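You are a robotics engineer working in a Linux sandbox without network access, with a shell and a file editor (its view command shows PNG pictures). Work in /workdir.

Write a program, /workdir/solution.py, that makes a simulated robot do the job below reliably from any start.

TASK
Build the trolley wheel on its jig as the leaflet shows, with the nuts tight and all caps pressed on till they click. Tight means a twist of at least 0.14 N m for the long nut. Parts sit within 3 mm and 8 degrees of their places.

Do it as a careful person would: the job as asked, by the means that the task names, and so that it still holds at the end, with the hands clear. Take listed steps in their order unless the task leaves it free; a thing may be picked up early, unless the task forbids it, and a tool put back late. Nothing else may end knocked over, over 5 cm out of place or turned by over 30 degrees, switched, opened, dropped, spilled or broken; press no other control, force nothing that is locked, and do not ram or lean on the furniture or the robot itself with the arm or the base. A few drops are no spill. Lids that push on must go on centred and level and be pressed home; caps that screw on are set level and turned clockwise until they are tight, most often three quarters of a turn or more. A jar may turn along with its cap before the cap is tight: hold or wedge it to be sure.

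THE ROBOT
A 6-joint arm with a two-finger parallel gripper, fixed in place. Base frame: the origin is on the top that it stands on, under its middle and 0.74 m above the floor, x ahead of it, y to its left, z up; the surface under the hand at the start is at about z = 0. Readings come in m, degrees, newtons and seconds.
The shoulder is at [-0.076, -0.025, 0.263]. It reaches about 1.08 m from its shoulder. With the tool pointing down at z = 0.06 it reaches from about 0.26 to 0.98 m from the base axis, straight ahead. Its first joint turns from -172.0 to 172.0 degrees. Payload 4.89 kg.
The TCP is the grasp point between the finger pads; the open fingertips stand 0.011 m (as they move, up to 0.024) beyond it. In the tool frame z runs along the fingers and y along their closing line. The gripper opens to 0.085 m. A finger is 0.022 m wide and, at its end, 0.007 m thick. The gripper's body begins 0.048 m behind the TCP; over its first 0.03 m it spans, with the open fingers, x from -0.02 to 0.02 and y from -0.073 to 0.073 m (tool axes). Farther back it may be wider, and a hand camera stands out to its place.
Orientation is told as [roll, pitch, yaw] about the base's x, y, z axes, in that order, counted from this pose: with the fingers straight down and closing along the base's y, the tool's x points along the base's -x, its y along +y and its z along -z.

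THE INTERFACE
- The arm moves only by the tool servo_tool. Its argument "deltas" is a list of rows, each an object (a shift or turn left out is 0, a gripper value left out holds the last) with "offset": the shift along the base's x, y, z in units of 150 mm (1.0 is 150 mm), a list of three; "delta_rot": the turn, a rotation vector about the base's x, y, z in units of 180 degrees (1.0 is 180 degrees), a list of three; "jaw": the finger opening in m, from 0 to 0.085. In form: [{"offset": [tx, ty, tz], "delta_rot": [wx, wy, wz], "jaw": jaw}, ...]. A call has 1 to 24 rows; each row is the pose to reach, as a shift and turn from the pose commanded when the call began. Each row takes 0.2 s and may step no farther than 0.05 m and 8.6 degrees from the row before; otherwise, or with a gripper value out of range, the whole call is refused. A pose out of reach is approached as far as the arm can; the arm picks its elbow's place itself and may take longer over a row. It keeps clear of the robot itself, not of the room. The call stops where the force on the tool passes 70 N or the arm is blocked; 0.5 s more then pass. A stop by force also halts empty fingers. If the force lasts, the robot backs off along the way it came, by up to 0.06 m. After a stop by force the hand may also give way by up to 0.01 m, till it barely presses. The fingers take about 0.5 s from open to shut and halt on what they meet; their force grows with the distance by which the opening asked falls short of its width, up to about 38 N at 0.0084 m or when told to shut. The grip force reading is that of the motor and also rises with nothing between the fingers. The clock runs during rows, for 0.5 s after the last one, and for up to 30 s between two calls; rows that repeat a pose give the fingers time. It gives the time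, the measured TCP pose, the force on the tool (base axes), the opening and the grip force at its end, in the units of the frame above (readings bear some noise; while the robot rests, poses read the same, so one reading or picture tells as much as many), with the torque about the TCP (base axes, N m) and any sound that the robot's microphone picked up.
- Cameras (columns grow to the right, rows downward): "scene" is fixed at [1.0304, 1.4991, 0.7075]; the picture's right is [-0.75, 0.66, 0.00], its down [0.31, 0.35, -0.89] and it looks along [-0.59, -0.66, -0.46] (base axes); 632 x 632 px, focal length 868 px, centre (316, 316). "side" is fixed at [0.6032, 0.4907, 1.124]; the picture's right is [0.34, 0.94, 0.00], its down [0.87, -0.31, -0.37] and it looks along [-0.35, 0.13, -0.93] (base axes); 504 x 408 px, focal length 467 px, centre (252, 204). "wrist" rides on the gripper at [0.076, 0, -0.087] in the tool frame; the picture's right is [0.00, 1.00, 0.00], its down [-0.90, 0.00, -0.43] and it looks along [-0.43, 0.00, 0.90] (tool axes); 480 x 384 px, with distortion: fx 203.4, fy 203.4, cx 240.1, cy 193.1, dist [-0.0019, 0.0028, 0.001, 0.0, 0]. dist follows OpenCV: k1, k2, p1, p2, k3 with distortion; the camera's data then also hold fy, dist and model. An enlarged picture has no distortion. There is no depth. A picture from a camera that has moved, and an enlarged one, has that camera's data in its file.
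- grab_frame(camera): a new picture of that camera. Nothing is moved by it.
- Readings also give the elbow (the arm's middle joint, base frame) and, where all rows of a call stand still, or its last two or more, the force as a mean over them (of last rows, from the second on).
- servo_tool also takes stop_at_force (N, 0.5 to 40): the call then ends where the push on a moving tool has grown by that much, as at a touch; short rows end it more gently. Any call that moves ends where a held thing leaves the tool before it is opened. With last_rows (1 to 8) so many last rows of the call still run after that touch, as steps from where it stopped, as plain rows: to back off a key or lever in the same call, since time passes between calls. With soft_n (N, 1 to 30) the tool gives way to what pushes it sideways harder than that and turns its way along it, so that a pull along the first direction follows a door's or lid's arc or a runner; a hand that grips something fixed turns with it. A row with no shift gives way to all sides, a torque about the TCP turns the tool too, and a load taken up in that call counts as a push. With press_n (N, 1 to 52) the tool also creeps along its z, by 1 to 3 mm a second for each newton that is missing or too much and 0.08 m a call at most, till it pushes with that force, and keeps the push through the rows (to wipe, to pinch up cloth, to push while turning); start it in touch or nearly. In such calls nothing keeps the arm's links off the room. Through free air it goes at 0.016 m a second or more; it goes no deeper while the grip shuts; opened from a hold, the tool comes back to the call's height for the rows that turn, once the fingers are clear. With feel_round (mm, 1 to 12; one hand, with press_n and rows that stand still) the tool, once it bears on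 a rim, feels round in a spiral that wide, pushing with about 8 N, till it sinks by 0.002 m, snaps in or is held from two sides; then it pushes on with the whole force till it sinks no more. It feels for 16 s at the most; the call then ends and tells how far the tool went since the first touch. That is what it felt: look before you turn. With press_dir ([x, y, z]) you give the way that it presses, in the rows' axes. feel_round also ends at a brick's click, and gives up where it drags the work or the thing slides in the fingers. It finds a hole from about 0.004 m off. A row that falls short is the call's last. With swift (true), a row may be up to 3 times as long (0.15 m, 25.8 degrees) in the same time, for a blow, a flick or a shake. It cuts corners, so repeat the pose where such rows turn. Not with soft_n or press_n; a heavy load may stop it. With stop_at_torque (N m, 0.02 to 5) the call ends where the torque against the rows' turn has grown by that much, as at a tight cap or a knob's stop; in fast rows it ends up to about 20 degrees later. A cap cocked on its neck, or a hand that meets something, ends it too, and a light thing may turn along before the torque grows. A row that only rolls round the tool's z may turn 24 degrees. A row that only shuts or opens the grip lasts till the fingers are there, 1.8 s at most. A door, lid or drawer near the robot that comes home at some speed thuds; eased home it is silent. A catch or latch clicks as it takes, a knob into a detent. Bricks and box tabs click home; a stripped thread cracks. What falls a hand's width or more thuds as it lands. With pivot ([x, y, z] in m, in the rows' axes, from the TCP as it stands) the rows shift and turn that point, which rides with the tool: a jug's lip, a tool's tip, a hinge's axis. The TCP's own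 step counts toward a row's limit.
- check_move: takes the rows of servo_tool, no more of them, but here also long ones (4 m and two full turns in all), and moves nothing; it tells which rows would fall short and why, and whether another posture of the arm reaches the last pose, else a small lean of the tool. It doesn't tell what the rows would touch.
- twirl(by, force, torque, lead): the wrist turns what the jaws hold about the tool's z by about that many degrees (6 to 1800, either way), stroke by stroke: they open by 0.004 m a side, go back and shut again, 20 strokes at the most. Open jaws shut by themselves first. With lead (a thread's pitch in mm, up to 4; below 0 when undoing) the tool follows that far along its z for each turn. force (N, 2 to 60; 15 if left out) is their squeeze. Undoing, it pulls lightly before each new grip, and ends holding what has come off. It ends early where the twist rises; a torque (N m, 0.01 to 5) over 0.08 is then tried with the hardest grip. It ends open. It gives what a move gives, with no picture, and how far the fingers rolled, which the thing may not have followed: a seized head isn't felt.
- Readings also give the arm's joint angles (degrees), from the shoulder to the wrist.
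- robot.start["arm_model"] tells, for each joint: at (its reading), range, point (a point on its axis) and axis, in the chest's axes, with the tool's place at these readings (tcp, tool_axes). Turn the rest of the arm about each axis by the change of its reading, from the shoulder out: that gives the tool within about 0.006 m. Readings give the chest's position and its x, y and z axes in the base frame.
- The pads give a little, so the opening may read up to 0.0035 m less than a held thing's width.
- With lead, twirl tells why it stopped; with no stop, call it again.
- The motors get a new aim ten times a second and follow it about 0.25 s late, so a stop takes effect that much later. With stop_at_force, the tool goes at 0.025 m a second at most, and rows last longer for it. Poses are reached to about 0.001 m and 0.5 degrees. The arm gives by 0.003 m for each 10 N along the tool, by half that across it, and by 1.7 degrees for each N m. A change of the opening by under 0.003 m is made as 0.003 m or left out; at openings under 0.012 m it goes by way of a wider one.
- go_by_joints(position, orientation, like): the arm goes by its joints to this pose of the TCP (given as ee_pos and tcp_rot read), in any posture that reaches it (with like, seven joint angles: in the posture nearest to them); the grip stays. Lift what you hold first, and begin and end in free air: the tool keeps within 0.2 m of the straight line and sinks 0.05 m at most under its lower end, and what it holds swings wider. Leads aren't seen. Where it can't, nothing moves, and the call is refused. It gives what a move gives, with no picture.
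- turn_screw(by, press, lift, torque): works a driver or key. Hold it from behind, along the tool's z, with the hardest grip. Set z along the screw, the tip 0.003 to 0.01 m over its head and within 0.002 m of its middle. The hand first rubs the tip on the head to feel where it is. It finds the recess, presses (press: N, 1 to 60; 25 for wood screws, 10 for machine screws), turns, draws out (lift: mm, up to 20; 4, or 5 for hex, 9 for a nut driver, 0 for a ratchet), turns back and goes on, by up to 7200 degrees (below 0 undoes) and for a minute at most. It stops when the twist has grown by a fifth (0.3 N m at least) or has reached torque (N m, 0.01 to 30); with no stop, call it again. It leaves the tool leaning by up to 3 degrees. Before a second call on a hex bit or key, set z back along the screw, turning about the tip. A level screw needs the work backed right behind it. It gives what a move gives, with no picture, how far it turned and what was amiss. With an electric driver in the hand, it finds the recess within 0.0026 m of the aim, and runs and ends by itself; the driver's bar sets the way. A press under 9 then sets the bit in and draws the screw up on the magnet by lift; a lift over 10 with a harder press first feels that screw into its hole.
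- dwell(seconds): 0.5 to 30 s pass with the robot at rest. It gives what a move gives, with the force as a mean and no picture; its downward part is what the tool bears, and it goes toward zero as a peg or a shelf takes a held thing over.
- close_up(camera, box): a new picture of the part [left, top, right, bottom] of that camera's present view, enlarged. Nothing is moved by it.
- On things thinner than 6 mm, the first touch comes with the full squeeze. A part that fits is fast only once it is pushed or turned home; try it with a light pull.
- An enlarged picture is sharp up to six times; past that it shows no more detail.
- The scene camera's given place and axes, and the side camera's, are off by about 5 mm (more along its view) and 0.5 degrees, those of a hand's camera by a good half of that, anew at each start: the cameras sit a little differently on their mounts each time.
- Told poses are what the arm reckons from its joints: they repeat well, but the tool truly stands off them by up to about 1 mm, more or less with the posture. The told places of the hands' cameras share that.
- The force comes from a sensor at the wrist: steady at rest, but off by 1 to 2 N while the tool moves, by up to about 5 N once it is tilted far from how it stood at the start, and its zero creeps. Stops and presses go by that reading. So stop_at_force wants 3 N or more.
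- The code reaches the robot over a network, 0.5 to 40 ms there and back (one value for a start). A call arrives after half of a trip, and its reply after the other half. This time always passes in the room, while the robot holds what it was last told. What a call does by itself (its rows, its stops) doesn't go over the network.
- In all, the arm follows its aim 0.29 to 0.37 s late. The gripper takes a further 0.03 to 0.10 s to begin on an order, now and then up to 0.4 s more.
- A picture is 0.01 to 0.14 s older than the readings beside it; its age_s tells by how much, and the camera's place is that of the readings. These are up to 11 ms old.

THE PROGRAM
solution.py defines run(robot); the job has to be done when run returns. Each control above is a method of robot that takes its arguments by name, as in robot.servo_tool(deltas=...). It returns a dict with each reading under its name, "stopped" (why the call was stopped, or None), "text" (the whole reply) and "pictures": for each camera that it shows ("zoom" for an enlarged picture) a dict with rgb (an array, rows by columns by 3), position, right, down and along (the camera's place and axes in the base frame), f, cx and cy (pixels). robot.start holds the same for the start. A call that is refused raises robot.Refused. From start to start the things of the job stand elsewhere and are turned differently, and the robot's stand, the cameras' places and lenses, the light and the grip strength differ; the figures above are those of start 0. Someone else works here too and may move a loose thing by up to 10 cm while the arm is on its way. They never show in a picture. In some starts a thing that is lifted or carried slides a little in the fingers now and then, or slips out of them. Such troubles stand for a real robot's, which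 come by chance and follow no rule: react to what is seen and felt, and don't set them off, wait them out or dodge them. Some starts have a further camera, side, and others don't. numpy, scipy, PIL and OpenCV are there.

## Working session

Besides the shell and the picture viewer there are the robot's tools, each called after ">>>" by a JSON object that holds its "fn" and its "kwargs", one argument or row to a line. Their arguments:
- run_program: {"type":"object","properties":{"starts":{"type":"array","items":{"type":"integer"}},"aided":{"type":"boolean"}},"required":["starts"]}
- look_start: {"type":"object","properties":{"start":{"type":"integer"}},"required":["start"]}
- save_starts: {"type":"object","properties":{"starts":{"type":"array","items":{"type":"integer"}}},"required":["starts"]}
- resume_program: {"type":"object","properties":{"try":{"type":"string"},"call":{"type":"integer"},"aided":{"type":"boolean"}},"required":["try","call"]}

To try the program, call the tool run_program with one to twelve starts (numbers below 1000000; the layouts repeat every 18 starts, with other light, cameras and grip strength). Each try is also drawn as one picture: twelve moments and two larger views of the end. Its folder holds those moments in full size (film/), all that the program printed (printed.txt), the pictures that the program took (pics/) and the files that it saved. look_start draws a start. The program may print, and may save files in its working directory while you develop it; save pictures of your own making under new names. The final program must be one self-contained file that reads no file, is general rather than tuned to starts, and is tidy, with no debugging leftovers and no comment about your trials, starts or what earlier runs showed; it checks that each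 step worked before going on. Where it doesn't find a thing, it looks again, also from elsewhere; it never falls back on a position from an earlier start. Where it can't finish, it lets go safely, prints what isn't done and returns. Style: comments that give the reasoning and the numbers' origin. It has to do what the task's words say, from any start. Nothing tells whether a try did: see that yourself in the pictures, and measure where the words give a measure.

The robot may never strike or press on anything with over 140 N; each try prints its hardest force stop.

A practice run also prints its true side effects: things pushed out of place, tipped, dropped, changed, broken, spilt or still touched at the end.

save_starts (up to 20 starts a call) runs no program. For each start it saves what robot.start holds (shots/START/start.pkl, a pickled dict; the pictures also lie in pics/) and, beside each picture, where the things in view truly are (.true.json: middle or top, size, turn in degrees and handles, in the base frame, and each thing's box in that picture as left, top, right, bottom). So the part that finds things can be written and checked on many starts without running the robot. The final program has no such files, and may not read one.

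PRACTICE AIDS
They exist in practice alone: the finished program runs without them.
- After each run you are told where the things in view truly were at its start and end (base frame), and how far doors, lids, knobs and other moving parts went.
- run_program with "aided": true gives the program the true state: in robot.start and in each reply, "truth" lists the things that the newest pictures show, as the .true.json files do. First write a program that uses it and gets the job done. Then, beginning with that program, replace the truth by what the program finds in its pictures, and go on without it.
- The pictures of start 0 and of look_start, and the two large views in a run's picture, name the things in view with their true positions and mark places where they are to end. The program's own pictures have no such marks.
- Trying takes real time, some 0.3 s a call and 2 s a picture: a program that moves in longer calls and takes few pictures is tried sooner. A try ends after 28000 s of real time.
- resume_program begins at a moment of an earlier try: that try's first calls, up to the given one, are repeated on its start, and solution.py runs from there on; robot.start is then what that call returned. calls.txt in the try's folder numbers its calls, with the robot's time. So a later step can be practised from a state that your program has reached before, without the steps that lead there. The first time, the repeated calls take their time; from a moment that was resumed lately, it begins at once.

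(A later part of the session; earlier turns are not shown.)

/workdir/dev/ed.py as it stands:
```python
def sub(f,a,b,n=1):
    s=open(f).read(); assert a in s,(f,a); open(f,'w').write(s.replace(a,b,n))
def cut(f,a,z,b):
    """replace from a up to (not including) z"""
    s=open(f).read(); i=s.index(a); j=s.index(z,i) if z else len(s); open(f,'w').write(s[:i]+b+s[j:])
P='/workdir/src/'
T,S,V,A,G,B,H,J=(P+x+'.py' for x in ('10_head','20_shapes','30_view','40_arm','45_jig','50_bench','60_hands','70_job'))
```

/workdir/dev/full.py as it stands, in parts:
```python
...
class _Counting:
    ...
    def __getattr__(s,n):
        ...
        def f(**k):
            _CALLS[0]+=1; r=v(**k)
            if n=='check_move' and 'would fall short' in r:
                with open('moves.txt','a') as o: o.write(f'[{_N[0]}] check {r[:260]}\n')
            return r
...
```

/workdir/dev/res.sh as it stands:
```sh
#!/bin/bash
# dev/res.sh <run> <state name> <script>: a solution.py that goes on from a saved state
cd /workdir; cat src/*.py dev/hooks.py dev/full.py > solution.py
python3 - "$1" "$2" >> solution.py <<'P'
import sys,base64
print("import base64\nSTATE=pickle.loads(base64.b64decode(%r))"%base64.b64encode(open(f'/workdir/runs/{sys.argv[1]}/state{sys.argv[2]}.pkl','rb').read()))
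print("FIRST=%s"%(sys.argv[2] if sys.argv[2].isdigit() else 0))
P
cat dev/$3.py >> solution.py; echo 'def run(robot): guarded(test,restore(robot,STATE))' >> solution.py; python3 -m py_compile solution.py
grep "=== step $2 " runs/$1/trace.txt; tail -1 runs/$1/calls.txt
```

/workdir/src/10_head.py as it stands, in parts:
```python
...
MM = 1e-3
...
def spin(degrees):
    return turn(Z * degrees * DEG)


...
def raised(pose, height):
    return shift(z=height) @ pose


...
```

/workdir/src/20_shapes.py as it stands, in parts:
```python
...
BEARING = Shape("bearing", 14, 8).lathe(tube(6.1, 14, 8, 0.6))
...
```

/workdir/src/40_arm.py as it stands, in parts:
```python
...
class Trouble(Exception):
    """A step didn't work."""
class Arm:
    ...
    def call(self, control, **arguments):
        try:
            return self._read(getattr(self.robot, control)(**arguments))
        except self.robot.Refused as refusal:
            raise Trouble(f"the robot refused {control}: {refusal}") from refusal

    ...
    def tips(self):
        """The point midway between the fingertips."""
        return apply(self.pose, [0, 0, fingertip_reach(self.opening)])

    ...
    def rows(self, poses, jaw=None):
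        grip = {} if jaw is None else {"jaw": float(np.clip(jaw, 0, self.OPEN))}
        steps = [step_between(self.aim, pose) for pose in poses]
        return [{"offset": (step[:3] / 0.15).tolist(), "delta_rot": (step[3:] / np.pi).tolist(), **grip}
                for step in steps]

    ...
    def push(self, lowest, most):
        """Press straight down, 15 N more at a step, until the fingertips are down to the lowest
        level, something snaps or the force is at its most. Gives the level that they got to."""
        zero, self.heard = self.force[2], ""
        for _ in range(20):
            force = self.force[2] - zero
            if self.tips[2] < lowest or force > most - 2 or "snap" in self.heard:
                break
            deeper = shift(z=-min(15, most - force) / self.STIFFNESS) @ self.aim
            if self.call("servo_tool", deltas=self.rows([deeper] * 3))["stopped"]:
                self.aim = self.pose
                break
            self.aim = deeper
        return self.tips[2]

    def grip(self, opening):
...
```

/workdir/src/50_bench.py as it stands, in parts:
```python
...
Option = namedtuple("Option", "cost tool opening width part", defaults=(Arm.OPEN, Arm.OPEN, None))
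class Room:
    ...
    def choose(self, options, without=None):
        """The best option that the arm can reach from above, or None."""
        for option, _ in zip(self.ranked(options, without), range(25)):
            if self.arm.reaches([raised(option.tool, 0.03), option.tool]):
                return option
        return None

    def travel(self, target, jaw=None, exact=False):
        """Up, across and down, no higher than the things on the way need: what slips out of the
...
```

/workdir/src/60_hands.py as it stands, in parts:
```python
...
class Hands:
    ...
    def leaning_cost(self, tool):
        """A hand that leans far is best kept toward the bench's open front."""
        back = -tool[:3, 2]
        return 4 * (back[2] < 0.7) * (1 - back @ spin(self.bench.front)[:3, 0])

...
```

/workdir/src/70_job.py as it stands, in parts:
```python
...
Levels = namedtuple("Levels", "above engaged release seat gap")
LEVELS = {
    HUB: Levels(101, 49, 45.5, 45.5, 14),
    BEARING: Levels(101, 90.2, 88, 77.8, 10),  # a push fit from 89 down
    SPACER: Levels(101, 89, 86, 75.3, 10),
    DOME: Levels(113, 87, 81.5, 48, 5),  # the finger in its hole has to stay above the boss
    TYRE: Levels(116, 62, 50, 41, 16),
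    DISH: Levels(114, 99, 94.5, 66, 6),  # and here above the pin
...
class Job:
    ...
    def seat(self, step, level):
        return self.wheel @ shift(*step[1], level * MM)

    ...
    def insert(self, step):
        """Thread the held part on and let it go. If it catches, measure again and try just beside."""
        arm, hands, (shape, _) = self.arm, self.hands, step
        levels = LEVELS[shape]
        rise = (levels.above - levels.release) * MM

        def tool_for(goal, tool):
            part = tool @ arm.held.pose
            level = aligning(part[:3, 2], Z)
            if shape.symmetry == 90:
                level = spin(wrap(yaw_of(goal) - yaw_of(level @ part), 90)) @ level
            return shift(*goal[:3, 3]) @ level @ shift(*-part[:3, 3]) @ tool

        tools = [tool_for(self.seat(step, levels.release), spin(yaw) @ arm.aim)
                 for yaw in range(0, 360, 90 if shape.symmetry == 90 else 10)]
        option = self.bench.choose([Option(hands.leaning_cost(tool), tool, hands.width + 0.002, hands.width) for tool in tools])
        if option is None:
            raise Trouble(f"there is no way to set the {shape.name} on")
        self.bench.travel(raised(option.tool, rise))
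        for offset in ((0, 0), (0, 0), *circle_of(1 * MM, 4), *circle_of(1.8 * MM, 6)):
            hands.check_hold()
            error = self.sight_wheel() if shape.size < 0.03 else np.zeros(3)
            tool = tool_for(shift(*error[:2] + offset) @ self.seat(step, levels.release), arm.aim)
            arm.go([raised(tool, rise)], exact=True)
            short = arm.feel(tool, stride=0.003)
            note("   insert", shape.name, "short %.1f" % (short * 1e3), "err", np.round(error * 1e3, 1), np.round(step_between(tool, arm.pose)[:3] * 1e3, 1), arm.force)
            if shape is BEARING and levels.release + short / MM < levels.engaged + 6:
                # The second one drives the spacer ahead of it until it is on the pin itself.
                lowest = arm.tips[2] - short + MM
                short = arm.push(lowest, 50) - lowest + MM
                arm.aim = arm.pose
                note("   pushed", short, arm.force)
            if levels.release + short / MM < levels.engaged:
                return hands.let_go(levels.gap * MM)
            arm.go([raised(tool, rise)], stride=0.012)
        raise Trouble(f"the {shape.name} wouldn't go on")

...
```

```bash
cd /workdir && sed -i 's/check {r\[:260\]}/check {r["text"][:300]}/' dev/full.py && grep -v " scan \|wheel" runs/030_start1/trace.txt | grep -B6 -A12 "no way" | cut -c1-150; grep -v " scan \|wheel" runs/030_start6/trace.txt | grep -B4 -A8 "fingers shut" | cut -c1-150;  grep "^\[5[01]\]" runs/030_start6/moves.txt | cut -c1-170 | head; sed -n '/step 1 /,/step 4 /p' runs/030_start13/trace.txt | grep -v " scan \|wheel\|held" | cut -c1-150; grep "^\[7[4-9]\]" runs/030_start13/moves.txt | cut -d' ' -f1-2,5-20 | cut -c1-150 | head -50
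```

```text
   held d [-0.  -0.1 -0.3] rot [ 6.6  0.2 -0.1] w 19.2
  [136] inspect tyre [255.0, 183.6, 0.0] yaw 0.2 tilt 0.0 m=0.90  t=55
  [138] glance tyre [255.4, 183.4, 0.0] yaw 0.0 tilt 0.0 m=0.69  t=56
   down [ 0.2  0.5 -0.4] cost 2.3430832183258703
  [139] held tyre [272.2, 192.6, 29.3] yaw -0.1 tilt 0.5 m=0.55  t=56
   held d [-0.2 -1.1 -0.2] rot [-0.1 -0.2  0. ] w 42.8
#### Trying again: there is no way to set the tyre on.
  [140] held tyre [249.3, 199.5, 28.6] yaw -0.1 tilt 0.2 m=0.59  t=56
   held d [ 0.  -0.2  0.3] rot [0.1 0.  0. ] w 42.8
  [141] on tyre [202.3, 499.6, 48.9] yaw 44.7 tilt 1.2 m=0.24  t=57
   on: colour 0.06 depth -6.1 off 2.9
  [158] inspect tyre [249.0, 199.6, 0.0] yaw 0.3 tilt 0.0 m=0.92  t=68
  [160] glance tyre [249.4, 199.8, 0.0] yaw 0.3 tilt 0.0 m=0.69  t=68
   down [ 0.2 -0.2  0.5] cost 1.6360492278680194
  [161] held tyre [249.7, 200.3, 28.6] yaw 0.3 tilt 0.6 m=0.60  t=68
   held d [-0.2  0.9 -0.8] rot [-0.  -0.3  0. ] w 42.8
  [162] held tyre [199.5, 499.9, 115.8] yaw 40.3 tilt 0.4 m=0.57  t=69
   held d [ 0.1 -0.2  0.9] rot [ 0. -0.  0.] w 42.8
   insert tyre short 0.8 err [0. 0. 0.] [ 0.8 -0.1  0.1] [-0.8 -0.2 -4.2]
=== step 1 bearing clock 166 call 136
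  [48] inspect bearing [213.4, 396.0, 0.0] yaw 0.2 tilt 0.0 m=0.90  t=23
  [50] glance bearing [213.3, 395.6, 0.0] yaw 0.4 tilt 0.0 m=0.96  t=23
   down [ 0.   0.5 -0.6] cost 5.551115123125783e-15
#### Trying again: the fingers shut to 0.0189 m, not on the bearing.
  [51] on bearing [199.9, 497.8, 88.4] yaw 44.7 tilt 2.5 m=0.24  t=24
   on: colour 0.00 depth -1.6 off 2.4
  [83] inspect bearing [144.6, 409.8, 0.0] yaw 0.2 tilt 0.0 m=0.92  t=40
  [85] glance bearing [144.4, 409.4, 0.0] yaw 0.4 tilt 0.0 m=0.92  t=40
   down [-0.2  0.  -0.2] cost 0.0
  [86] held bearing [144.4, 409.4, 27.3] yaw 0.4 tilt 0.1 m=0.97  t=40
   held d [-0.4  0.   0.8] rot [-0.1  0.1 -0. ] w 27.5
  [87] held bearing [200.6, 499.8, 101.4] yaw 0.4 tilt 0.2 m=0.99  t=40
[50] 180.5 #145 servo n=11 [] jaw=0.04 p=[213.1, 395.7, 60.8] r=[0.2, -0.1, 75.2] F=[0.6, 0.0, 1.1] M=[-0.01, 0.09, 0.02] w=0.0399 
[51] 181.5 #147 servo n=1 [] jaw=None p=[213.2, 395.7, 60.9] r=[0.2, -0.1, 75.2] F=[0.7, -0.1, 1.1] M=[0.0, 0.1, 0.01] w=0.0399 
[51] 183.5 #148 servo n=7 ['stop_at_force'] jaw=None p=[213.3, 396.1, 26.1] r=[-0.2, 0.1, 75.6] F=[0.2, 0.3, 1.0] M=[-0.05, 0.03, 0.01] w=0.0399 
[51] 184.6 #149 servo n=1 [] jaw=0.018500000000000003 p=[213.3, 396.0, 26.0] r=[-0.2, 0.1, 75.6] F=[0.1, 0.3, 0.9] M=[-0.05, 0.01, 0.02] w=0.0189 
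[51] 185.7 #150 servo n=1 [] jaw=0.0239 p=[213.3, 396.0, 26.0] r=[-0.2, 0.1, 75.6] F=[0.3, 0.1, 0.8] M=[-0.03, 0.04, 0.02] w=0.024 
[51] 186.9 #151 servo n=3 [] jaw=None p=[213.0, 395.6, 61.5] r=[-0.2, 0.1, 75.6] F=[1.1, -0.2, 0.4] M=[0.03, 0.15, -0.01] w=0.024 
[51] 190.7 #153 servo n=15 [] jaw=0.085 p=[200.0, 550.2, 174.1] r=[0.0, 0.2, 90.1] F=[0.3, -0.3, 0.6] M=[0.03, 0.02, 0.0] w=0.0848 
[51] 196.2 #156 servo n=24 [] jaw=0.085 p=[170.6, 448.2, 174.5] r=[0.2, 0.1, -29.8] F=[0.1, 0.4, 0.1] M=[-0.05, 0.01, 0.0] w=0.0848 
[51] 197.3 #157 servo n=2 [] jaw=0.085 p=[170.5, 448.2, 174.5] r=[0.1, 0.1, -29.7] F=[0.2, 0.4, 0.1] M=[-0.06, 0.03, 0.01] w=0.0848 
=== step 1 bearing clock 152 call 124
  [51] inspect bearing [281.8, 583.5, 0.0] yaw 0.2 tilt 0.0 m=0.81  t=30
  [53] glance bearing [281.7, 583.1, 0.0] yaw 0.4 tilt 0.0 m=0.91  t=30
   down [0.4 0.2 0.4] cost 0.0
   insert bearing short 0.9 err [-0.  -0.4  0. ] [ 0.  -0.1  0.9] [-1.5  0.8  2. ]
   pushed 0.0008793464321490271 [-1.5  0.8  2. ]
  [57] on bearing [200.8, 499.7, 87.5] yaw 45.1 tilt 1.0 m=0.66  t=31
   on: colour 0.28 depth -5.6 off 0.8
   press touch 97.0 level 85.9 
=== step 2 spacer clock 213 call 172
  [60] inspect spacer [310.5, 458.5, 0.0] yaw 0.1 tilt 0.0 m=0.89  t=32
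  [62] glance spacer [310.0, 458.3, 0.0] yaw 0.3 tilt 0.0 m=0.81  t=32
   down [0.2 0.  0.1] cost 0.0
   insert spacer short 0.4 err [ 0.2 -0.1  0. ] [ 0.2 -0.  -0.4] [-0.3  0.1 -0.1]
  [66] on spacer [200.0, 499.9, 84.8] yaw 45.2 tilt 0.3 m=0.83  t=33
   on: colour 0.93 depth -0.0 off 0.3
   press touch 103.7 level 92.9 
=== step 3 bearing clock 266 call 214
  [69] inspect bearing [347.1, 330.4, 0.0] yaw 0.2 tilt 0.0 m=0.84  t=33
  [71] glance bearing [346.9, 330.1, 0.0] yaw 0.4 tilt 0.0 m=0.93  t=33
   down [ 0.2  0.4 -0.4] cost 0.0
   insert bearing short 4.0 err [ 0.3 -0.1  0. ] [ 0.5 -0.   4. ] [0.  0.  0.5]
   pushed -0.0018913822808666334 [-3.61 -2.85 15.83]
  [75] on bearing [200.6, 500.6, 88.3] yaw 45.2 tilt 2.0 m=0.94  t=34
   on: colour 0.29 depth 0.3 off 0.6
   press touch 97.6 level 88.5 
#### Trying again: the bearing didn't go all the way in.
  [77] on bearing [200.4, 500.1, 79.6] yaw 45.2 tilt 2.8 m=0.95  t=35
   on: colour 0.29 depth 0.1 off 0.2
   press touch 89.6 level 85.9 
=== step 4 lower rim half clock 355 call 279
[75] 290.1 n=1 [] jaw=None p=[200.6, 499.5, 128.0] r=[0.0, -0.7, 130.2] F=[-0.2, -0.3, -0.4] M=[0.07, -0.02, 0.02] w=0.028
[75] 291.4 n=3 [] jaw=None p=[200.8, 499.6, 128.6] r=[0.0, -0.7, 130.2] F=[-0.7, -0.3, -0.4] M=[0.06, -0.1, 0.0] w=0.028
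[75] 293.1 n=5 ['stop_at_force'] jaw=None p=[201.1, 499.6, 119.5] r=[0.0, -0.7, 130.2] F=[0.0, 0.0, 0.5] M=[0.02, -0.01, 0.0] w=0.028
[75] 294.4 n=3 [] jaw=None p=[201.0, 499.9, 118.7] r=[0.1, -0.7, 130.3] F=[-2.0, -2.7, 13.2] M=[-0.1, 0.03, -0.02] w=0.028
[75] 295.7 n=3 [] jaw=None p=[200.8, 500.4, 113.6] r=[0.0, -0.8, 130.2] F=[-3.7, -3.0, 15.6] M=[-0.01, 0.03, -0.01] w=0.028
[75] 297.2 n=1 [] jaw=0.038 p=[200.8, 500.4, 113.5] r=[0.0, -0.8, 130.2] F=[-0.3, -0.3, -0.2] M=[0.06, -0.05, 0.01] w=0.0381
[75] 298.6 n=3 [] jaw=None p=[200.7, 500.0, 142.2] r=[0.0, -0.8, 130.2] F=[-0.3, 0.0, -0.3] M=[0.05, -0.05, -0.02] w=0.0381
[75] 299.9 n=3 [] jaw=None p=[200.7, 500.3, 146.2] r=[0.0, -0.8, 130.2] F=[-0.7, -0.2, 0.1] M=[0.05, -0.11, 0.0] w=0.0381
[75] 301.2 n=3 [] jaw=None p=[200.9, 500.3, 148.0] r=[0.0, -0.8, 130.2] F=[-0.9, -0.3, -0.3] M=[0.05, -0.14, -0.01] w=0.0381
[75] 304.0 n=10 [] jaw=0.085 p=[156.5, 524.8, 173.7] r=[-0.2, -0.1, 150.2] F=[-0.3, -0.3, -0.2] M=[0.07, -0.08, 0.0] w=0.0851
[75] 309.6 n=24 [] jaw=0.085 p=[198.6, 501.3, 174.2] r=[-0.1, -0.2, 6.7] F=[-1.0, 0.1, -0.4] M=[0.0, -0.15, 0.0] w=0.0851
[75] 310.9 n=3 [] jaw=0.085 p=[200.0, 500.2, 174.3] r=[-0.1, -0.2, 0.1] F=[-1.1, 0.1, 0.1] M=[0.01, -0.16, 0.0] w=0.0851
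[77] 313.6 n=6 [] jaw=0.0195 p=[200.4, 500.6, 134.3] r=[-0.2, 0.3, 0.1] F=[-0.7, 0.3, 0.2] M=[-0.02, -0.09, 0.03] w=0.0196
[77] 314.9 n=3 [] jaw=0.0195 p=[200.4, 500.5, 134.6] r=[-0.1, -0.2, 0.1] F=[-0.6, -0.2, 0.0] M=[0.07, -0.07, -0.01] w=0.0196
[77] 316.3 n=3 [] jaw=0.0195 p=[200.1, 500.4, 134.3] r=[-0.1, -0.2, 0.1] F=[-0.6, 0.0, -0.2] M=[0.03, -0.1, 0.0] w=0.0196
[77] 317.8 n=4 ['stop_at_force'] jaw=None p=[200.3, 500.2, 121.8] r=[-0.1, -0.2, 0.1] F=[-0.3, -0.1, 0.6] M=[0.0, -0.07, 0.01] w=0.0196
[77] 319.1 n=3 [] jaw=None p=[200.5, 500.2, 121.5] r=[0.1, 0.3, 0.2] F=[-2.7, -1.1, 15.0] M=[0.0, 0.01, 0.01] w=0.0199
[77] 321.3 n=3 [] jaw=None p=[200.3, 501.0, 119.2] r=[0.5, -0.1, 0.0] F=[-2.2, -1.3, 23.6] M=[0.0, -0.08, -0.03] w=0.0164
[77] 322.6 n=3 [] jaw=None p=[200.4, 501.2, 117.4] r=[0.5, -0.1, 0.0] F=[-3.8, -1.8, 33.5] M=[-0.09, -0.07, 0.0] w=0.0171
[77] 323.9 n=3 [] jaw=None p=[200.4, 501.3, 114.9] r=[0.3, -0.1, 0.0] F=[-4.4, -4.8, 41.4] M=[-0.13, 0.01, -0.01] w=0.0178
[77] 326.7 n=3 [] jaw=None p=[200.5, 498.9, 112.7] r=[0.4, 0.2, 0.0] F=[-0.4, 0.0, 0.4] M=[0.03, -0.07, -0.02] w=0.0206
[77] 327.8 n=2 [] jaw=None p=[200.0, 500.2, 142.8] r=[0.0, 0.1, 0.0] F=[-0.5, 0.0, -0.5] M=[0.02, -0.09, -0.01] w=0.0196
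[77] 328.9 n=1 [] jaw=0.0246 p=[200.0, 500.2, 142.8] r=[0.0, 0.1, 0.0] F=[-0.6, -0.2, -0.5] M=[0.05, -0.11, -0.02] w=0.0245
[77] 330.3 n=3 [] jaw=None p=[200.1, 500.4, 177.6] r=[0.0, 0.1, 0.0] F=[-0.6, -0.4, -0.5] M=[0.09, -0.11, -0.04] w=0.0245
[77] 333.3 n=9 [] jaw=0.085 p=[250.5, 500.4, 174.9] r=[0.0, 0.1, 0.0] F=[-1.0, -0.2, 0.0] M=[0.04, -0.14, -0.01] w=0.0851
[77] 338.9 n=24 [] jaw=0.085 p=[202.6, 500.3, 173.7] r=[0.3, -0.3, 143.5] F=[-0.4, -0.2, 0.1] M=[0.08, -0.04, 0.02] w=0.0851
[77] 340.2 n=3 [] jaw=0.085 p=[200.5, 500.5, 174.2] r=[0.3, -0.3, 150.0] F=[-0.3, -0.7, 0.0] M=[0.15, -0.04, -0.01] w=0.0851
[79] 343.1 n=6 [] jaw=0.0195 p=[200.1, 500.0, 125.5] r=[0.0, 0.1, 150.0] F=[-0.9, 0.3, 0.1] M=[0.0, -0.15, -0.01] w=0.0192
[79] 344.6 n=4 ['stop_at_force'] jaw=None p=[200.0, 500.0, 113.8] r=[0.0, 0.1, 150.0] F=[-0.4, -0.3, 1.0] M=[0.01, -0.06, 0.0] w=0.0196
[79] 345.9 n=3 [] jaw=None p=[200.2, 500.3, 113.4] r=[0.2, 0.1, 150.0] F=[-2.1, -2.3, 15.1] M=[-0.27, 0.0, 0.01] w=0.0199
[79] 347.9 n=3 [] jaw=None p=[201.1, 501.7, 112.5] r=[-0.3, 0.2, 150.0] F=[0.6, -3.5, 26.0] M=[-0.11, 0.01, -0.01] w=0.0175
[79] 349.2 n=3 [] jaw=None p=[201.0, 501.8, 110.1] r=[-0.4, 0.1, 150.0] F=[-0.6, -1.4, 33.4] M=[-0.09, 0.0, 0.0] w=0.0178
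[79] 350.5 n=3 [] jaw=None p=[201.3, 502.3, 109.9] r=[-0.2, 0.1, 150.0] F=[-3.0, -5.3, 49.7] M=[-0.47, 0.16, 0.02] w=0.0192
[79] 352.1 n=3 [] jaw=None p=[200.7, 501.3, 110.2] r=[0.1, 0.0, 150.1] F=[-0.4, -0.2, 0.5] M=[0.08, -0.07, 0.0] w=0.0143
[79] 353.9 n=2 [] jaw=None p=[201.2, 502.2, 134.6] r=[-0.2, 0.0, 150.0] F=[-0.9, -0.2, 0.1] M=[0.05, -0.12, 0.0] w=0.0196
[79] 355.2 n=3 [] jaw=None p=[200.9, 501.3, 135.1] r=[-0.2, 0.0, 150.0] F=[-0.6, 0.1, 0.1] M=[0.02, -0.09, -0.01] w=0.0196
```

```bash
cd /workdir && grep -h " 326.7 \| 352.1 " runs/030_start13/moves.txt | cut -c100-260; cd dev && python3 - <<'E'
from ed import *
cut(J,"        levels = LEVELS[shape]\n        rise","        def tool_for","        levels = LEVELS[shape]\n\n")
cut(J,"        tools = [tool_for(self.seat(step, levels.release)","        for offset in",'''        # Where the fingers lack room, it is let go a little higher.
        tools = {(extra, yaw): tool_for(self.seat(step, levels.release + extra), spin(yaw) @ arm.aim)
                 for extra in np.arange(0, min(levels.engaged - levels.release, 9), 2)
                 for yaw in range(0, 360, 90 if shape.symmetry == 90 else 10)}
        option = self.bench.choose([Option(hands.leaning_cost(tool) + 3 * extra, tool, hands.width + 0.002, hands.width)
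                                    for (extra, _), tool in tools.items()])
        if option is None:
            raise Trouble(f"there is no way to set the {shape.name} on")
        release = (option.tool @ arm.held.pose)[2, 3] / MM
        rise = (levels.above - release) * MM
        self.bench.travel(raised(option.tool, rise))
''')
sub(J,"@ self.seat(step, levels.release), arm.aim)","@ self.seat(step, release), arm.aim)")
sub(J,"if shape is BEARING and levels.release + short / MM < levels.engaged + 6:","if shape is BEARING and release + short / MM < levels.engaged + 6:")
sub(J,"            if levels.release + short / MM < levels.engaged:","            if release + short / MM < levels.engaged:")
sub(J,"TYRE: Levels(116, 62, 50, 41, 16),","TYRE: Levels(116, 62, 51, 41, 16),")
E
cd ..; dev/res.sh 030_start1 10 goon
```

```text
M=[0.03, -0.07, -0.02] w=0.0206 stopped in row 3: the held thing left the tool; the commande
5] M=[0.08, -0.07, 0.0] w=0.0143 stopped in row 3: the held thing left the tool; the commande
=== step 10 washer clock 953 call 740
760 978.6 s check_move
```

```bash
cd /workdir/dev && python3 - <<'E'
from ed import *
cut(A,'''            if self.call("servo_tool", deltas=self.rows([deeper] * 3))["stopped"]:''',"        return self.tips[2]\n",'''            stopped = self.call("servo_tool", deltas=self.rows([deeper] * 3))["stopped"]
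            self.aim = self.pose if stopped else deeper
            if stopped and (self.held or "left the tool" not in stopped):
                break
''')
E
cd ..; dev/res.sh 030_start1 10 goon
```

```text
=== step 10 washer clock 953 call 740
760 978.6 s check_move
```

>>> {"fn": "resume_program", "kwargs": {
  "try": "030_start1",
  "call": 740
}}

```text
start 1: the program ran to its end; ended at 3757 s after 1733 calls; force stops 0; side effects: none; picture: runs/031_start1/film.png
truly, at the start (base frame, m): 
truly, at the end (base frame, m): studded hub middle [0.2, 0.5, 0.077], turned 175.0 degrees; sealed bearing middle [0.2, 0.5, 0.056], turned 21.0 degrees; sealed bearing middle [0.2, 0.5, 0.082], turned -164.0 degrees; spacer tube middle [0.2, 0.5, 0.069], turned 178.0 degrees; rim half middle [0.199, 0.5, 0.058], turned 85.0 degrees; rim half middle [0.2, 0.5, 0.076], turned -5.0 degrees; solid tyre middle [0.199, 0.5, 0.067], turned 109.0 degrees; flat washer middle [0.228, 0.466, 0.071], turned 34.0 degrees; flat washer middle [0.172, 0.534, 0.071], turned 35.0 degrees; flat washer middle [0.166, 0.471, 0.071], turned 96.0 degrees; flat washer middle [0.234, 0.528, 0.071], turned 18.0 degrees; long nut middle [0.171, 0.534, 0.085], turned -19.0 degrees; stud cap middle [0.171, 0.534, 0.107], turned -37.0 degrees; long nut middle [0.166, 0.472, 0.085], turned 42.0 degrees; stud cap middle [0.228, 0.467, 0.107], turned -24.0 degrees; long nut middle [0.234, 0.529, 0.085], turned 166.0 degrees
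[15 t1030] Trying again: the long nut slipped out of the fingers.
[62 t1460] Trying again: the long nut slipped out of the fingers.
[95 t1615] Trying again: the long nut slipped out of the fingers.
[135 t1813] Trying again: the long nut couldn't be taken.
[175 t2031] Trying again: the long nut couldn't be taken.
[215 t2243] Trying again: the long nut couldn't be taken.
[248 t2428] Trying again: the long nut slipped out of the fingers.
[283 t2756] Trying again: the long nut slipped out of the fingers.
[385 t3757] finished
```

```bash
cd /workdir && grep -v " scan \|wheel\|on: col" runs/031_start1/trace.txt | cut -c1-170 | sed -n '1,125p'; grep check runs/031_start1/moves.txt | head -3 | cut -c1-330
```

```text
=== step 10 washer clock 0 call 1
  [0] inspect washer [366.3, 652.9, 17.0] yaw 0.0 tilt 0.0 m=0.99  t=1
  [2] glance washer [366.7, 653.0, 17.0] yaw 0.1 tilt 0.0 m=0.97  t=1
   down [0.5 0.1 0.4] cost 0.0
  [3] held washer [366.2, 653.4, 44.9] yaw 0.1 tilt 0.3 m=0.94  t=2
   held d [-0.5 -0.4  0.2] rot [-0.1 -0.3  0. ] w 21.9
  [4] held washer [230.6, 467.7, 114.9] yaw -50.1 tilt 0.8 m=1.00  t=2
   held d [ 0.5  0.3 -0.5] rot [-0.1  0.8 -0. ] w 21.9
   insert washer short 22.5 err [0.2 0.1 0. ] [-0.   0.3 22.5] [ 0.  -0.6  0.2]
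  [6] held washer [231.2, 468.3, 115.3] yaw -50.1 tilt 0.9 m=0.99  t=2
   held d [-0.  -0.1  0.1] rot [-0.   0.8 -0. ] w 21.9
   insert washer short 0.9 err [ 0.4 -0.1  0. ] [-0.3 -0.7 -0.4] [-0.4 -0.7  0.6]
  [8] on washer [230.6, 468.7, 69.4] yaw 44.7 tilt 0.1 m=0.95  t=2
=== step 11 long nut clock 1007 call 47
  [11] inspect long nut [317.9, 556.8, 8.5] yaw -251.4 tilt 90.0 m=0.89  t=3
  [13] glance long nut [318.2, 556.9, 8.5] yaw -251.3 tilt 90.0 m=0.97  t=3
   down [-0.1 -0.  -0.3] cost 0.0
  [14] held long nut [317.7, 556.6, 36.3] yaw -23.2 tilt 90.1 m=0.96  t=3
   held d [-0.2  0.3  0.5] rot [-0.1 -0.1  0.1] w 19.6
   !! servo_tool stopped in row 3: the held thing left the tool; the commanded pose is now the measured one
#### Trying again: the long nut slipped out of the fingers.
  [15] on long nut [234.6, 530.1, 78.7] yaw 42.2 tilt 1.5 m=0.35  t=4
  [26] inspect long nut [326.0, 566.9, 8.5] yaw -195.4 tilt 90.0 m=0.97  t=12
  [28] glance long nut [325.8, 566.7, 8.5] yaw -195.3 tilt 90.0 m=0.98  t=13
   down [0.2 0.3 0.5] cost 3.75
  [29] held long nut [325.6, 566.8, 36.2] yaw -15.8 tilt 90.5 m=0.99  t=13
   held d [-0.2  0.1  0.1] rot [-0.1  0.5  0.2] w 19.6
  [30] held long nut [299.4, 277.7, 38.0] yaw -200.0 tilt 89.8 m=0.99  t=13
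   held d [-0.  -0.2  0.2] rot [ 0.1 -0.1 -0. ] w 19.6
  [31] inspect long nut [299.4, 302.3, 8.5] yaw -0.6 tilt 90.0 m=0.90  t=13
  [33] glance long nut [299.8, 302.8, 8.5] yaw -0.5 tilt 90.0 m=0.96  t=13
   down [0.2 0.2 0.4] cost 0.0
  [34] held long nut [300.1, 302.4, 36.0] yaw -256.9 tilt 90.0 m=1.00  t=13
   held d [-0.3  0.4  0.1] rot [-0.1  0.  -0.2] w 19.6
  [35] held long nut [299.2, 301.9, 37.4] yaw -211.3 tilt 90.1 m=0.99  t=14
   held d [-0.  -0.   0.5] rot [0.1 0.  0. ] w 19.6
  [36] inspect long nut [299.6, 303.2, 8.5] yaw -0.5 tilt 90.0 m=0.86  t=14
  [38] glance long nut [299.5, 302.1, 8.5] yaw -0.5 tilt 90.0 m=0.90  t=14
   down [ 0.2 -0.   0.4] cost 1.226325679619444
  [39] held long nut [299.4, 303.2, 36.0] yaw -53.5 tilt 89.9 m=0.99  t=14
   held d [-0.7 -0.   1. ] rot [-0.1  0.1  0.2] w 19.6
  [40] held long nut [231.0, 530.9, 114.1] yaw -90.1 tilt 0.5 m=0.95  t=14
   held d [ 0.4 -0.2 -0.1] rot [ 0.3  0.2 -0.1] w 19.6
   insert long nut short 0.6 err [-0.9 -0.3 -0. ] [ 0.5 -0.2 -0.1] [-0.1 -1.3  0.4]
  [42] on long nut [230.8, 530.8, 79.5] yaw 89.7 tilt 0.3 m=0.90  t=15
   twirl {'stopped': None, 'fingers rolled': 720.0} 
  [45] on long nut [231.0, 530.9, 76.7] yaw 89.7 tilt 0.1 m=0.96  t=17
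   twirl {'stopped': None, 'fingers rolled': 720.0} 
  [48] on long nut [230.9, 531.0, 74.8] yaw 88.9 tilt 0.1 m=0.96  t=18
   !! twirl the twist at the wrist rose to the torque asked for
   twirl {'stopped': 'the twist at the wrist rose to the torque asked for', 'fingers rolled': 679.0} 
  [51] on long nut [230.4, 530.9, 71.9] yaw 88.1 tilt 0.1 m=0.92  t=19
   twist [0.19 0.15 0.22 0.29] w 17.2
=== step 12 long nut clock 1404 call 233
  [54] inspect long nut [150.8, 761.4, 8.5] yaw -7.3 tilt 90.0 m=0.83  t=20
  [56] glance long nut [150.8, 761.2, 8.5] yaw -7.3 tilt 90.0 m=0.98  t=20
   down [0.2 0.1 0.3] cost 0.0
  [57] held long nut [150.0, 761.7, 35.7] yaw 5.1 tilt 89.9 m=0.99  t=20
   held d [-0.   0.2  0.8] rot [ 0.   0.1 -0.1] w 19.6
  [58] held long nut [141.3, 762.3, 38.2] yaw -242.2 tilt 90.3 m=0.99  t=20
   held d [ 0.2 -0.1 -0. ] rot [0.  0.  0.1] w 19.6
  [59] inspect long nut [138.0, 738.1, 8.5] yaw -187.4 tilt 90.0 m=0.94  t=21
  [61] glance long nut [141.2, 761.2, 8.5] yaw -7.4 tilt 90.0 m=0.99  t=21
   down [-0.1  0.3 -0.3] cost 0.0
   !! servo_tool stopped in row 5: the held thing left the tool; the commanded pose is now the measured one
#### Trying again: the long nut slipped out of the fingers.
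  [62] on long nut [167.2, 470.5, 55.6] yaw -264.6 tilt 4.1 m=0.32  t=22
  [72] inspect long nut [143.4, 750.5, 8.5] yaw -5.3 tilt 90.0 m=0.93  t=30
  [74] glance long nut [143.5, 750.2, 8.5] yaw -5.3 tilt 90.0 m=0.98  t=31
   down [-0.3 -0.2 -0.2] cost 0.0
  [75] held long nut [143.0, 749.9, 35.5] yaw 72.4 tilt 90.0 m=1.00  t=31
   held d [0.1 0.5 0.7] rot [ 0.2  0.  -0.3] w 19.6
  [76] held long nut [140.6, 761.8, 38.4] yaw 62.2 tilt 89.9 m=1.00  t=31
   held d [ 0.3 -0.3 -0.4] rot [0. 0. 0.] w 19.6
  [77] inspect long nut [140.3, 762.0, 8.5] yaw -5.0 tilt 90.0 m=0.92  t=31
  [79] glance long nut [140.5, 761.3, 8.5] yaw -5.0 tilt 90.0 m=0.98  t=32
   down [-0.1 -0.3  0.4] cost 0.0
  [80] held long nut [140.5, 762.0, 35.9] yaw 66.6 tilt 89.8 m=0.99  t=32
   held d [-0.7 -0.2  0.6] rot [0.6 0.2 0.4] w 19.6
  [81] held long nut [140.2, 761.9, 38.4] yaw 67.2 tilt 89.8 m=0.99  t=32
   held d [-0.   0.5 -0. ] rot [-0.1 -0.  -0.1] w 19.6
  [82] inspect long nut [140.5, 761.7, 8.5] yaw -5.5 tilt 90.0 m=0.92  t=32
  [84] glance long nut [140.6, 761.3, 8.5] yaw -5.5 tilt 90.0 m=0.97  t=33
   down [0.  0.2 0.7] cost 0.0
  [85] held long nut [140.2, 761.3, 35.3] yaw -63.3 tilt 89.9 m=1.00  t=33
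   held d [-0.2  0.2  0.7] rot [ 0.1 -0.2  0.1] w 19.6
  [86] held long nut [141.1, 762.0, 38.4] yaw -67.0 tilt 89.9 m=1.00  t=33
   held d [-0.4 -0.3 -0.6] rot [-0.1  0.   0. ] w 19.6
  [87] inspect long nut [140.3, 762.0, 8.5] yaw -5.7 tilt 90.0 m=0.92  t=33
  [89] glance long nut [140.4, 761.8, 8.5] yaw -5.7 tilt 90.0 m=0.99  t=34
   down [ 0.2 -0.3  0.5] cost 0.0
  [90] held long nut [140.3, 762.0, 35.0] yaw -7.1 tilt 89.9 m=1.00  t=34
   held d [-0.  -0.2  0.5] rot [-0.   0.1 -0. ] w 19.6
  [91] held long nut [140.8, 761.4, 38.5] yaw -44.2 tilt 89.9 m=0.92  t=34
   held d [0.  0.3 0. ] rot [-0.1  0.  -0. ] w 19.6
  [92] inspect long nut [140.7, 761.7, 8.5] yaw -5.6 tilt 90.0 m=0.93  t=35
  [94] glance long nut [140.9, 761.5, 8.5] yaw -5.7 tilt 90.0 m=0.97  t=35
   down [-0.1  0.2  0.3] cost 0.0
   !! servo_tool stopped in row 5: the held thing left the tool; the commanded pose is now the measured one
#### Trying again: the long nut slipped out of the fingers.
  [95] on long nut [167.8, 471.3, 55.8] yaw -264.3 tilt 5.4 m=0.35  t=36
  [105] inspect long nut [131.9, 764.8, 8.5] yaw 1.7 tilt 90.0 m=0.91  t=45
  [107] glance long nut [132.0, 764.2, 8.5] yaw 1.7 tilt 90.0 m=0.97  t=45
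   down [-0.1  0.3 -0. ] cost 0.0
  [108] held long nut [132.0, 764.2, 35.8] yaw -31.0 tilt 89.9 m=1.00  t=45
   held d [-0.3  0.1  0.3] rot [-0.   0.1  0.5] w 19.6
  [109] held long nut [139.2, 762.6, 38.0] yaw -53.7 tilt 90.0 m=1.00  t=46
   held d [-0.1 -0.1  0.1] rot [ 0. -0. -0.] w 19.6
  [110] inspect long nut [138.6, 761.3, 8.5] yaw 1.1 tilt 90.0 m=0.84  t=46
  [112] glance long nut [138.8, 761.0, 8.5] yaw 1.3 tilt 90.0 m=0.98  t=46
   down [-0.1 -0.1 -0.1] cost 0.0
  [113] held long nut [138.9, 761.1, 35.8] yaw -7.1 tilt 89.9 m=1.00  t=46
   held d [-0.2  0.   0.7] rot [-0.   0.1  0.3] w 19.6
  [114] held long nut [139.5, 761.9, 37.9] yaw -129.0 tilt 90.3 m=1.00  t=47
   held d [-0.1  0.1 -0.2] rot [ 0.  -0.1 -0.1] w 19.6
  [115] inspect long nut [139.5, 762.5, 8.5] yaw 1.0 tilt 90.0 m=0.92  t=47
  [117] glance long nut [139.6, 761.8, 8.5] yaw 1.0 tilt 90.0 m=0.98  t=47
   down [-0.7  0.5  0.4] cost 0.0
  [118] held long nut [139.0, 762.1, 35.3] yaw 4.1 tilt 89.9 m=0.99  t=48
   held d [-0.3  0.9  0.5] rot [0.  0.1 0.4] w 19.6
  [119] held long nut [139.6, 761.4, 37.9] yaw 44.3 tilt 89.9 m=1.00  t=48
   held d [-0.1 -0.3 -0. ] rot [ 0. -0.  0.] w 19.6
  [120] inspect long nut [139.2, 762.7, 8.5] yaw 0.5 tilt 90.0 m=0.86  t=48
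  [122] glance long nut [139.6, 762.3, 8.5] yaw 0.7 tilt 90.0 m=0.98  t=49
   down [0.4 0.3 0.5] cost 0.0
[4] check would fall short: row 3, 4, 5, 6 (row 3: joint 6 at its end (1 is at the shoulder); short by 0.025 m and 91.0 degrees; another posture of the arm reaches the last pose)
[4] check would fall short: row 3, 4, 5, 6 (row 3: joint 6 at its end (1 is at the shoulder); short by 0.022 m and 80.0 degrees; another posture of the arm reaches the last pose)
[15] check would fall short: row 3, 4, 5, 6 (row 3: joint 6 at its end (1 is at the shoulder); short by 0.019 m and 133.0 degrees; another posture of the arm reaches the last pose)
```

View /workdir/runs/031_start1/film.png

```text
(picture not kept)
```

```bash
cd /workdir && grep -v " scan \|wheel\|on: col" runs/031_start1/trace.txt | cut -c1-170 | sed -n '/\[248\]/,$p' | grep -v "glance\|down\|inspect"; grep check runs/031_start1/moves.txt | sed -n '4,12p' | cut -c1-200;  grep -c check runs/031_start1/moves.txt
```

```text
  [248] on long nut [168.1, 471.0, 57.5] yaw -265.6 tilt 4.6 m=0.34  t=117
  [261] held long nut [147.6, 735.4, 36.1] yaw 54.9 tilt 89.9 m=0.92  t=128
   held d [-0.4 -0.1  0.6] rot [ 0.1  0.1 -0. ] w 19.6
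  [262] held long nut [167.4, 469.1, 114.0] yaw 85.6 tilt 0.3 m=0.96  t=129
   held d [ 0.4 -0.1 -0.1] rot [-0.1  0.2  0.2] w 19.6
   insert long nut short 11.8 err [-1.6 -0.6  0. ] [ 0.4  0.2 11.8] [ 0.4 -1.9  1.7]
  [264] held long nut [165.0, 469.5, 114.1] yaw 85.7 tilt 0.5 m=0.96  t=129
   held d [-0.2  0.1 -0.1] rot [ 0.  -0.6  0.1] w 19.6
   insert long nut short 12.4 err [-1.8 -0.5  0. ] [ 0.1 -0.4 12.4] [-0.2 -1.6  2.2]
  [266] held long nut [165.5, 470.9, 113.8] yaw 86.1 tilt 0.2 m=0.98  t=130
   held d [0.1 0.3 0.1] rot [ 0.4 -0.1 -0.2] w 19.6
   insert long nut short 0.3 err [-1.6 -0.1  0. ] [-0.2  0.1  0.2] [-0.2 -1.4  1.3]
  [268] on long nut [167.8, 469.6, 79.6] yaw 85.3 tilt 0.2 m=0.90  t=131
   twirl {'stopped': None, 'fingers rolled': 720.0} 
  [271] on long nut [167.9, 469.5, 76.6] yaw 85.0 tilt 0.1 m=0.92  t=133
   twirl {'stopped': None, 'fingers rolled': 720.0} 
  [274] on long nut [167.7, 469.7, 74.6] yaw 84.1 tilt 0.1 m=0.91  t=134
   !! twirl the twist at the wrist rose to the torque asked for
   twirl {'stopped': 'the twist at the wrist rose to the torque asked for', 'fingers rolled': 710.0} 
  [277] on long nut [167.6, 469.6, 72.3] yaw 85.2 tilt 0.2 m=0.92  t=135
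   twist [0.22 0.21 0.26] w 17.2
=== step 13 long nut clock 2734 call 1169
   !! servo_tool stopped in row 5: the held thing left the tool; the commanded pose is now the measured one
#### Trying again: the long nut slipped out of the fingers.
  [283] on long nut [169.9, 527.9, 81.6] yaw 41.1 tilt 0.9 m=0.35  t=137
  [295] held long nut [143.9, 829.8, 35.6] yaw -26.3 tilt 89.8 m=0.98  t=145
   held d [ 0.1 -0.1  0.8] rot [-0.   0.2  0.1] w 19.6
  [296] held long nut [170.1, 532.3, 114.1] yaw -94.9 tilt 0.2 m=0.96  t=145
   held d [ 0.  -0.2 -0.4] rot [ 0.3  0.3 -0.1] w 19.6
   insert long nut short 12.5 err [ 0.2 -2.2  0. ] [-0.  -0.1 12.5] [-0.6 -1.1  2.3]
  [298] held long nut [172.4, 532.1, 113.8] yaw -94.8 tilt 0.4 m=0.96  t=145
   held d [0.2 0.1 0.1] rot [0.  0.3 0.1] w 19.6
   insert long nut short 12.5 err [ 2. -4.  0.] [-0.3 -0.3 12.4] [-0.5 -1.2  1.4]
  [300] held long nut [175.2, 531.5, 113.9] yaw -94.7 tilt 1.1 m=0.98  t=146
   held d [ 0.3 -0.2  0.2] rot [0.4 1.2 0.1] w 19.6
   insert long nut short 0.2 err [-1.1 -0.4  0. ] [ 0.2 -0.1 -0.1] [-0.3 -1.7  1.8]
  [302] on long nut [169.7, 532.3, 79.8] yaw 85.0 tilt 0.2 m=0.93  t=147
   twirl {'stopped': None, 'fingers rolled': 720.0} 
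  [305] on long nut [169.7, 532.0, 77.3] yaw 84.8 tilt 0.2 m=0.97  t=148
   twirl {'stopped': None, 'fingers rolled': 720.0} 
  [308] on long nut [169.4, 531.9, 73.9] yaw 84.1 tilt 0.2 m=0.94  t=150
   twist [ 0.01  0.02  0.01  0.01  0.02  0.01  0.01  0.01 -0.01  0.01  0.01  0.02
  0.02  0.    0.03  0.02  0.    0.02  0.01  0.    0.01  0.02] w 16.8
   !! twirl the twist at the wrist rose to the torque asked for
   twirl {'stopped': 'the twist at the wrist rose to the torque asked for', 'fingers rolled': 672.0} 
  [311] on long nut [170.3, 532.9, 72.2] yaw 73.1 tilt 0.4 m=0.93  t=151
   twist [0.19 0.28] w 17.2
=== step 14 long nut clock 3104 call 1334
  [317] held long nut [70.1, 872.2, 35.9] yaw -28.4 tilt 89.9 m=0.93  t=153
   held d [-0.   0.   0.6] rot [-0.1  0.1  0.1] w 19.6
  [318] held long nut [227.9, 466.7, 114.6] yaw -94.7 tilt 0.5 m=0.96  t=153
   held d [ 0.4  0.1 -0. ] rot [-0.1  0.3  0. ] w 19.6
   insert long nut short 0.5 err [-1.4  0.1  0. ] [ 0.1 -0.1  0.4] [-0.3 -1.3  1.2]
  [320] on long nut [227.8, 466.5, 79.3] yaw 85.2 tilt 0.2 m=0.88  t=154
   twirl {'stopped': None, 'fingers rolled': 720.0} 
  [323] on long nut [227.8, 466.5, 76.9] yaw 84.4 tilt 0.1 m=0.93  t=156
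   twirl {'stopped': None, 'fingers rolled': 720.0} 
  [326] on long nut [227.7, 466.6, 74.2] yaw 84.0 tilt 0.1 m=0.95  t=157
   twist [0.02 0.01 0.02 0.01 0.02 0.02 0.01 0.01 0.02 0.02 0.03 0.01 0.02 0.02
 0.   0.01 0.02 0.02 0.02 0.02 0.02 0.  ] w 16.8
   !! twirl the twist at the wrist rose to the torque asked for
   twirl {'stopped': 'the twist at the wrist rose to the torque asked for', 'fingers rolled': 626.0} 
  [329] on long nut [228.0, 466.9, 72.4] yaw 79.1 tilt 1.0 m=0.95  t=159
   twist [0.14 0.27] w 17.2
  [332] on long nut [233.0, 528.2, 72.8] yaw 79.6 tilt 0.3 m=0.94  t=160
   twist [0.19 0.22 0.29] w 17.2
  [334] on long nut [165.9, 471.5, 72.8] yaw 79.7 tilt 0.4 m=0.91  t=161
   twist [0.18 0.21 0.23 0.23 0.27] w 17.2
  [336] on long nut [170.9, 533.5, 71.8] yaw 71.6 tilt 0.3 m=0.89  t=162
   twist [0.24] w 17.2
=== step 15 stud cap clock 3461 call 1493
  [341] held stud cap [260.4, 724.4, 36.7] yaw -0.1 tilt 2.8 m=0.89  t=163
   held d [ 0.4 -0.  -0.7] rot [-0.1 -2.8  0. ] w 16.8
  [342] held stud cap [233.9, 527.7, 114.0] yaw -0.1 tilt 0.5 m=0.92  t=163
   held d [ 0.2  0.2 -0.2] rot [ 0.  -0.6  0. ] w 16.8
   insert stud cap short 1.9 err [0.2 0.1 0. ] [0.1 0.2 1.9] [0.6 0.2 2.2]
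  [344] on stud cap [232.8, 528.5, 98.9] yaw 40.2 tilt 0.1 m=0.94  t=164
   heard snap
   press touch 116.0 level 114.5 snap
=== step 16 stud cap clock 3522 call 1542
  [350] held stud cap [79.9, 699.3, 28.0] yaw 0.1 tilt 2.9 m=0.92  t=165
   held d [ 0.3 -0.3 -0.7] rot [ 0.1 -2.9  0. ] w 16.8
  [351] held stud cap [165.9, 471.5, 114.7] yaw -10.0 tilt 0.7 m=0.93  t=165
   held d [ 0.2 -0.1 -0.4] rot [ 0.3 -0.4  0. ] w 16.8
   insert stud cap short 2.0 err [ 0.  -0.1  0. ] [-0.3 -0.5  1.9] [ 0.2 -1.   2. ]
  [353] on stud cap [165.8, 471.5, 99.2] yaw 40.1 tilt 0.2 m=0.90  t=166
   heard snap
   press touch 115.9 level 114.7 snap
=== step 17 stud cap clock 3576 call 1586
  [359] held stud cap [69.2, 770.5, 27.5] yaw 0.1 tilt 0.6 m=0.88  t=167
   held d [-0.1  0.3 -0. ] rot [ 0.1 -0.6 -0. ] w 16.8
  [360] held stud cap [170.2, 533.3, 114.5] yaw -30.1 tilt 2.6 m=0.88  t=167
   held d [ 1.   0.1 -1. ] rot [-0.  -2.4 -0. ] w 16.8
   insert stud cap short 2.0 err [-0.3  0.   0. ] [-0.4  0.2  1.9] [-0.6 -0.3  2.2]
  [362] on stud cap [171.1, 533.5, 98.8] yaw 40.5 tilt 0.4 m=0.93  t=168
   heard snap
   press touch 115.9 level 114.4 snap
=== step 18 stud cap clock 3632 call 1631
  [368] held stud cap [219.3, 829.4, 27.3] yaw 0.1 tilt 0.4 m=0.88  t=169
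   held d [-0.7 -0.   0. ] rot [-0.  -0.4  0. ] w 16.8
  [369] held stud cap [227.1, 466.6, 114.5] yaw -29.7 tilt 0.4 m=0.85  t=169
   held d [ 0.   0.4 -0.5] rot [-0.2  0.  -0. ] w 16.8
   insert stud cap short 7.3 err [-0.2  0.2  0. ] [0.2 0.1 7.3] [-0.1 -0.1  0.8]
  [371] held stud cap [228.5, 466.2, 114.8] yaw -29.7 tilt 2.2 m=0.83  t=169
   held d [ 0.8  0.1 -0.4] rot [ 0.2 -2.5  0. ] w 16.8
   insert stud cap short 1.9 err [-0.1 -0.1  0. ] [ 0.  -0.1  1.8] [ 0.1 -0.2  2.3]
  [373] on stud cap [227.8, 466.5, 99.3] yaw 39.9 tilt 0.7 m=0.92  t=170
   heard snap
   press touch 116.0 level 114.5 snap
=== step 19 hub cap clock 3696 call 1684
  [379] held hub cap [359.6, 429.9, 28.1] yaw -0.4 tilt 0.2 m=0.76  t=171
   held d [-0.1 -0.7 -0.1] rot [ 0.2  0.  -0. ] w 47.6
  [380] held hub cap [199.4, 500.3, 101.4] yaw -20.7 tilt 0.5 m=0.88  t=171
   held d [0.2 0.1 0.1] rot [-0.2 -0.3 -0. ] w 47.6
   insert hub cap short 1.1 err [0. 0. 0.] [-0.   0.1  1.1] [0. 0. 2.]
  [382] on hub cap [199.6, 500.1, 79.3] yaw 39.9 tilt 0.3 m=0.88  t=172
   heard snap
   press touch 102.9 level 101.7 snap
#### finished
[15] check would fall short: row 3, 4, 5, 6 (row 3: joint 6 at its end (1 is at the shoulder); short by 0.021 m and 142.0 degrees; another posture of the arm reaches the last pose)
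[15] check would fall short: row 3, 4, 5, 6 (row 3: joint 6 at its end (1 is at the shoulder); short by 0.018 m and 123.0 degrees; another posture of the arm reaches the last pose)
[15] check would fall short: row 3, 4, 5, 6 (row 3: joint 6 at its end (1 is at the shoulder); short by 0.022 m and 152.0 degrees; another posture of the arm reaches the last pose)
[15] check would fall short: row 3, 4, 5, 6 (row 3: joint 6 at its end (1 is at the shoulder); short by 0.017 m and 114.0 degrees; another posture of the arm reaches the last pose)
[28] check would fall short: row 3, 4, 5, 6 (row 3: joint 6 at its end (1 is at the shoulder); short by 0.003 m and 23.0 degrees; another posture of the arm reaches the last pose)
[28] check would fall short: row 3, 4, 5, 6 (row 3: joint 6 at its end (1 is at the shoulder); short by 0.003 m and 23.0 degrees; another posture of the arm reaches the last pose)
[33] check would fall short: row 3, 4, 5, 6 (row 3: the arm would meet the robot's body; short by 0.025 m and 42.0 degrees; another posture of the arm reaches the last pose)
[33] check would fall short: row 3, 4, 5, 6 (row 3: the arm would meet the robot's body; short by 0.025 m and 42.0 degrees; another posture of the arm reaches the last pose)
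11
```

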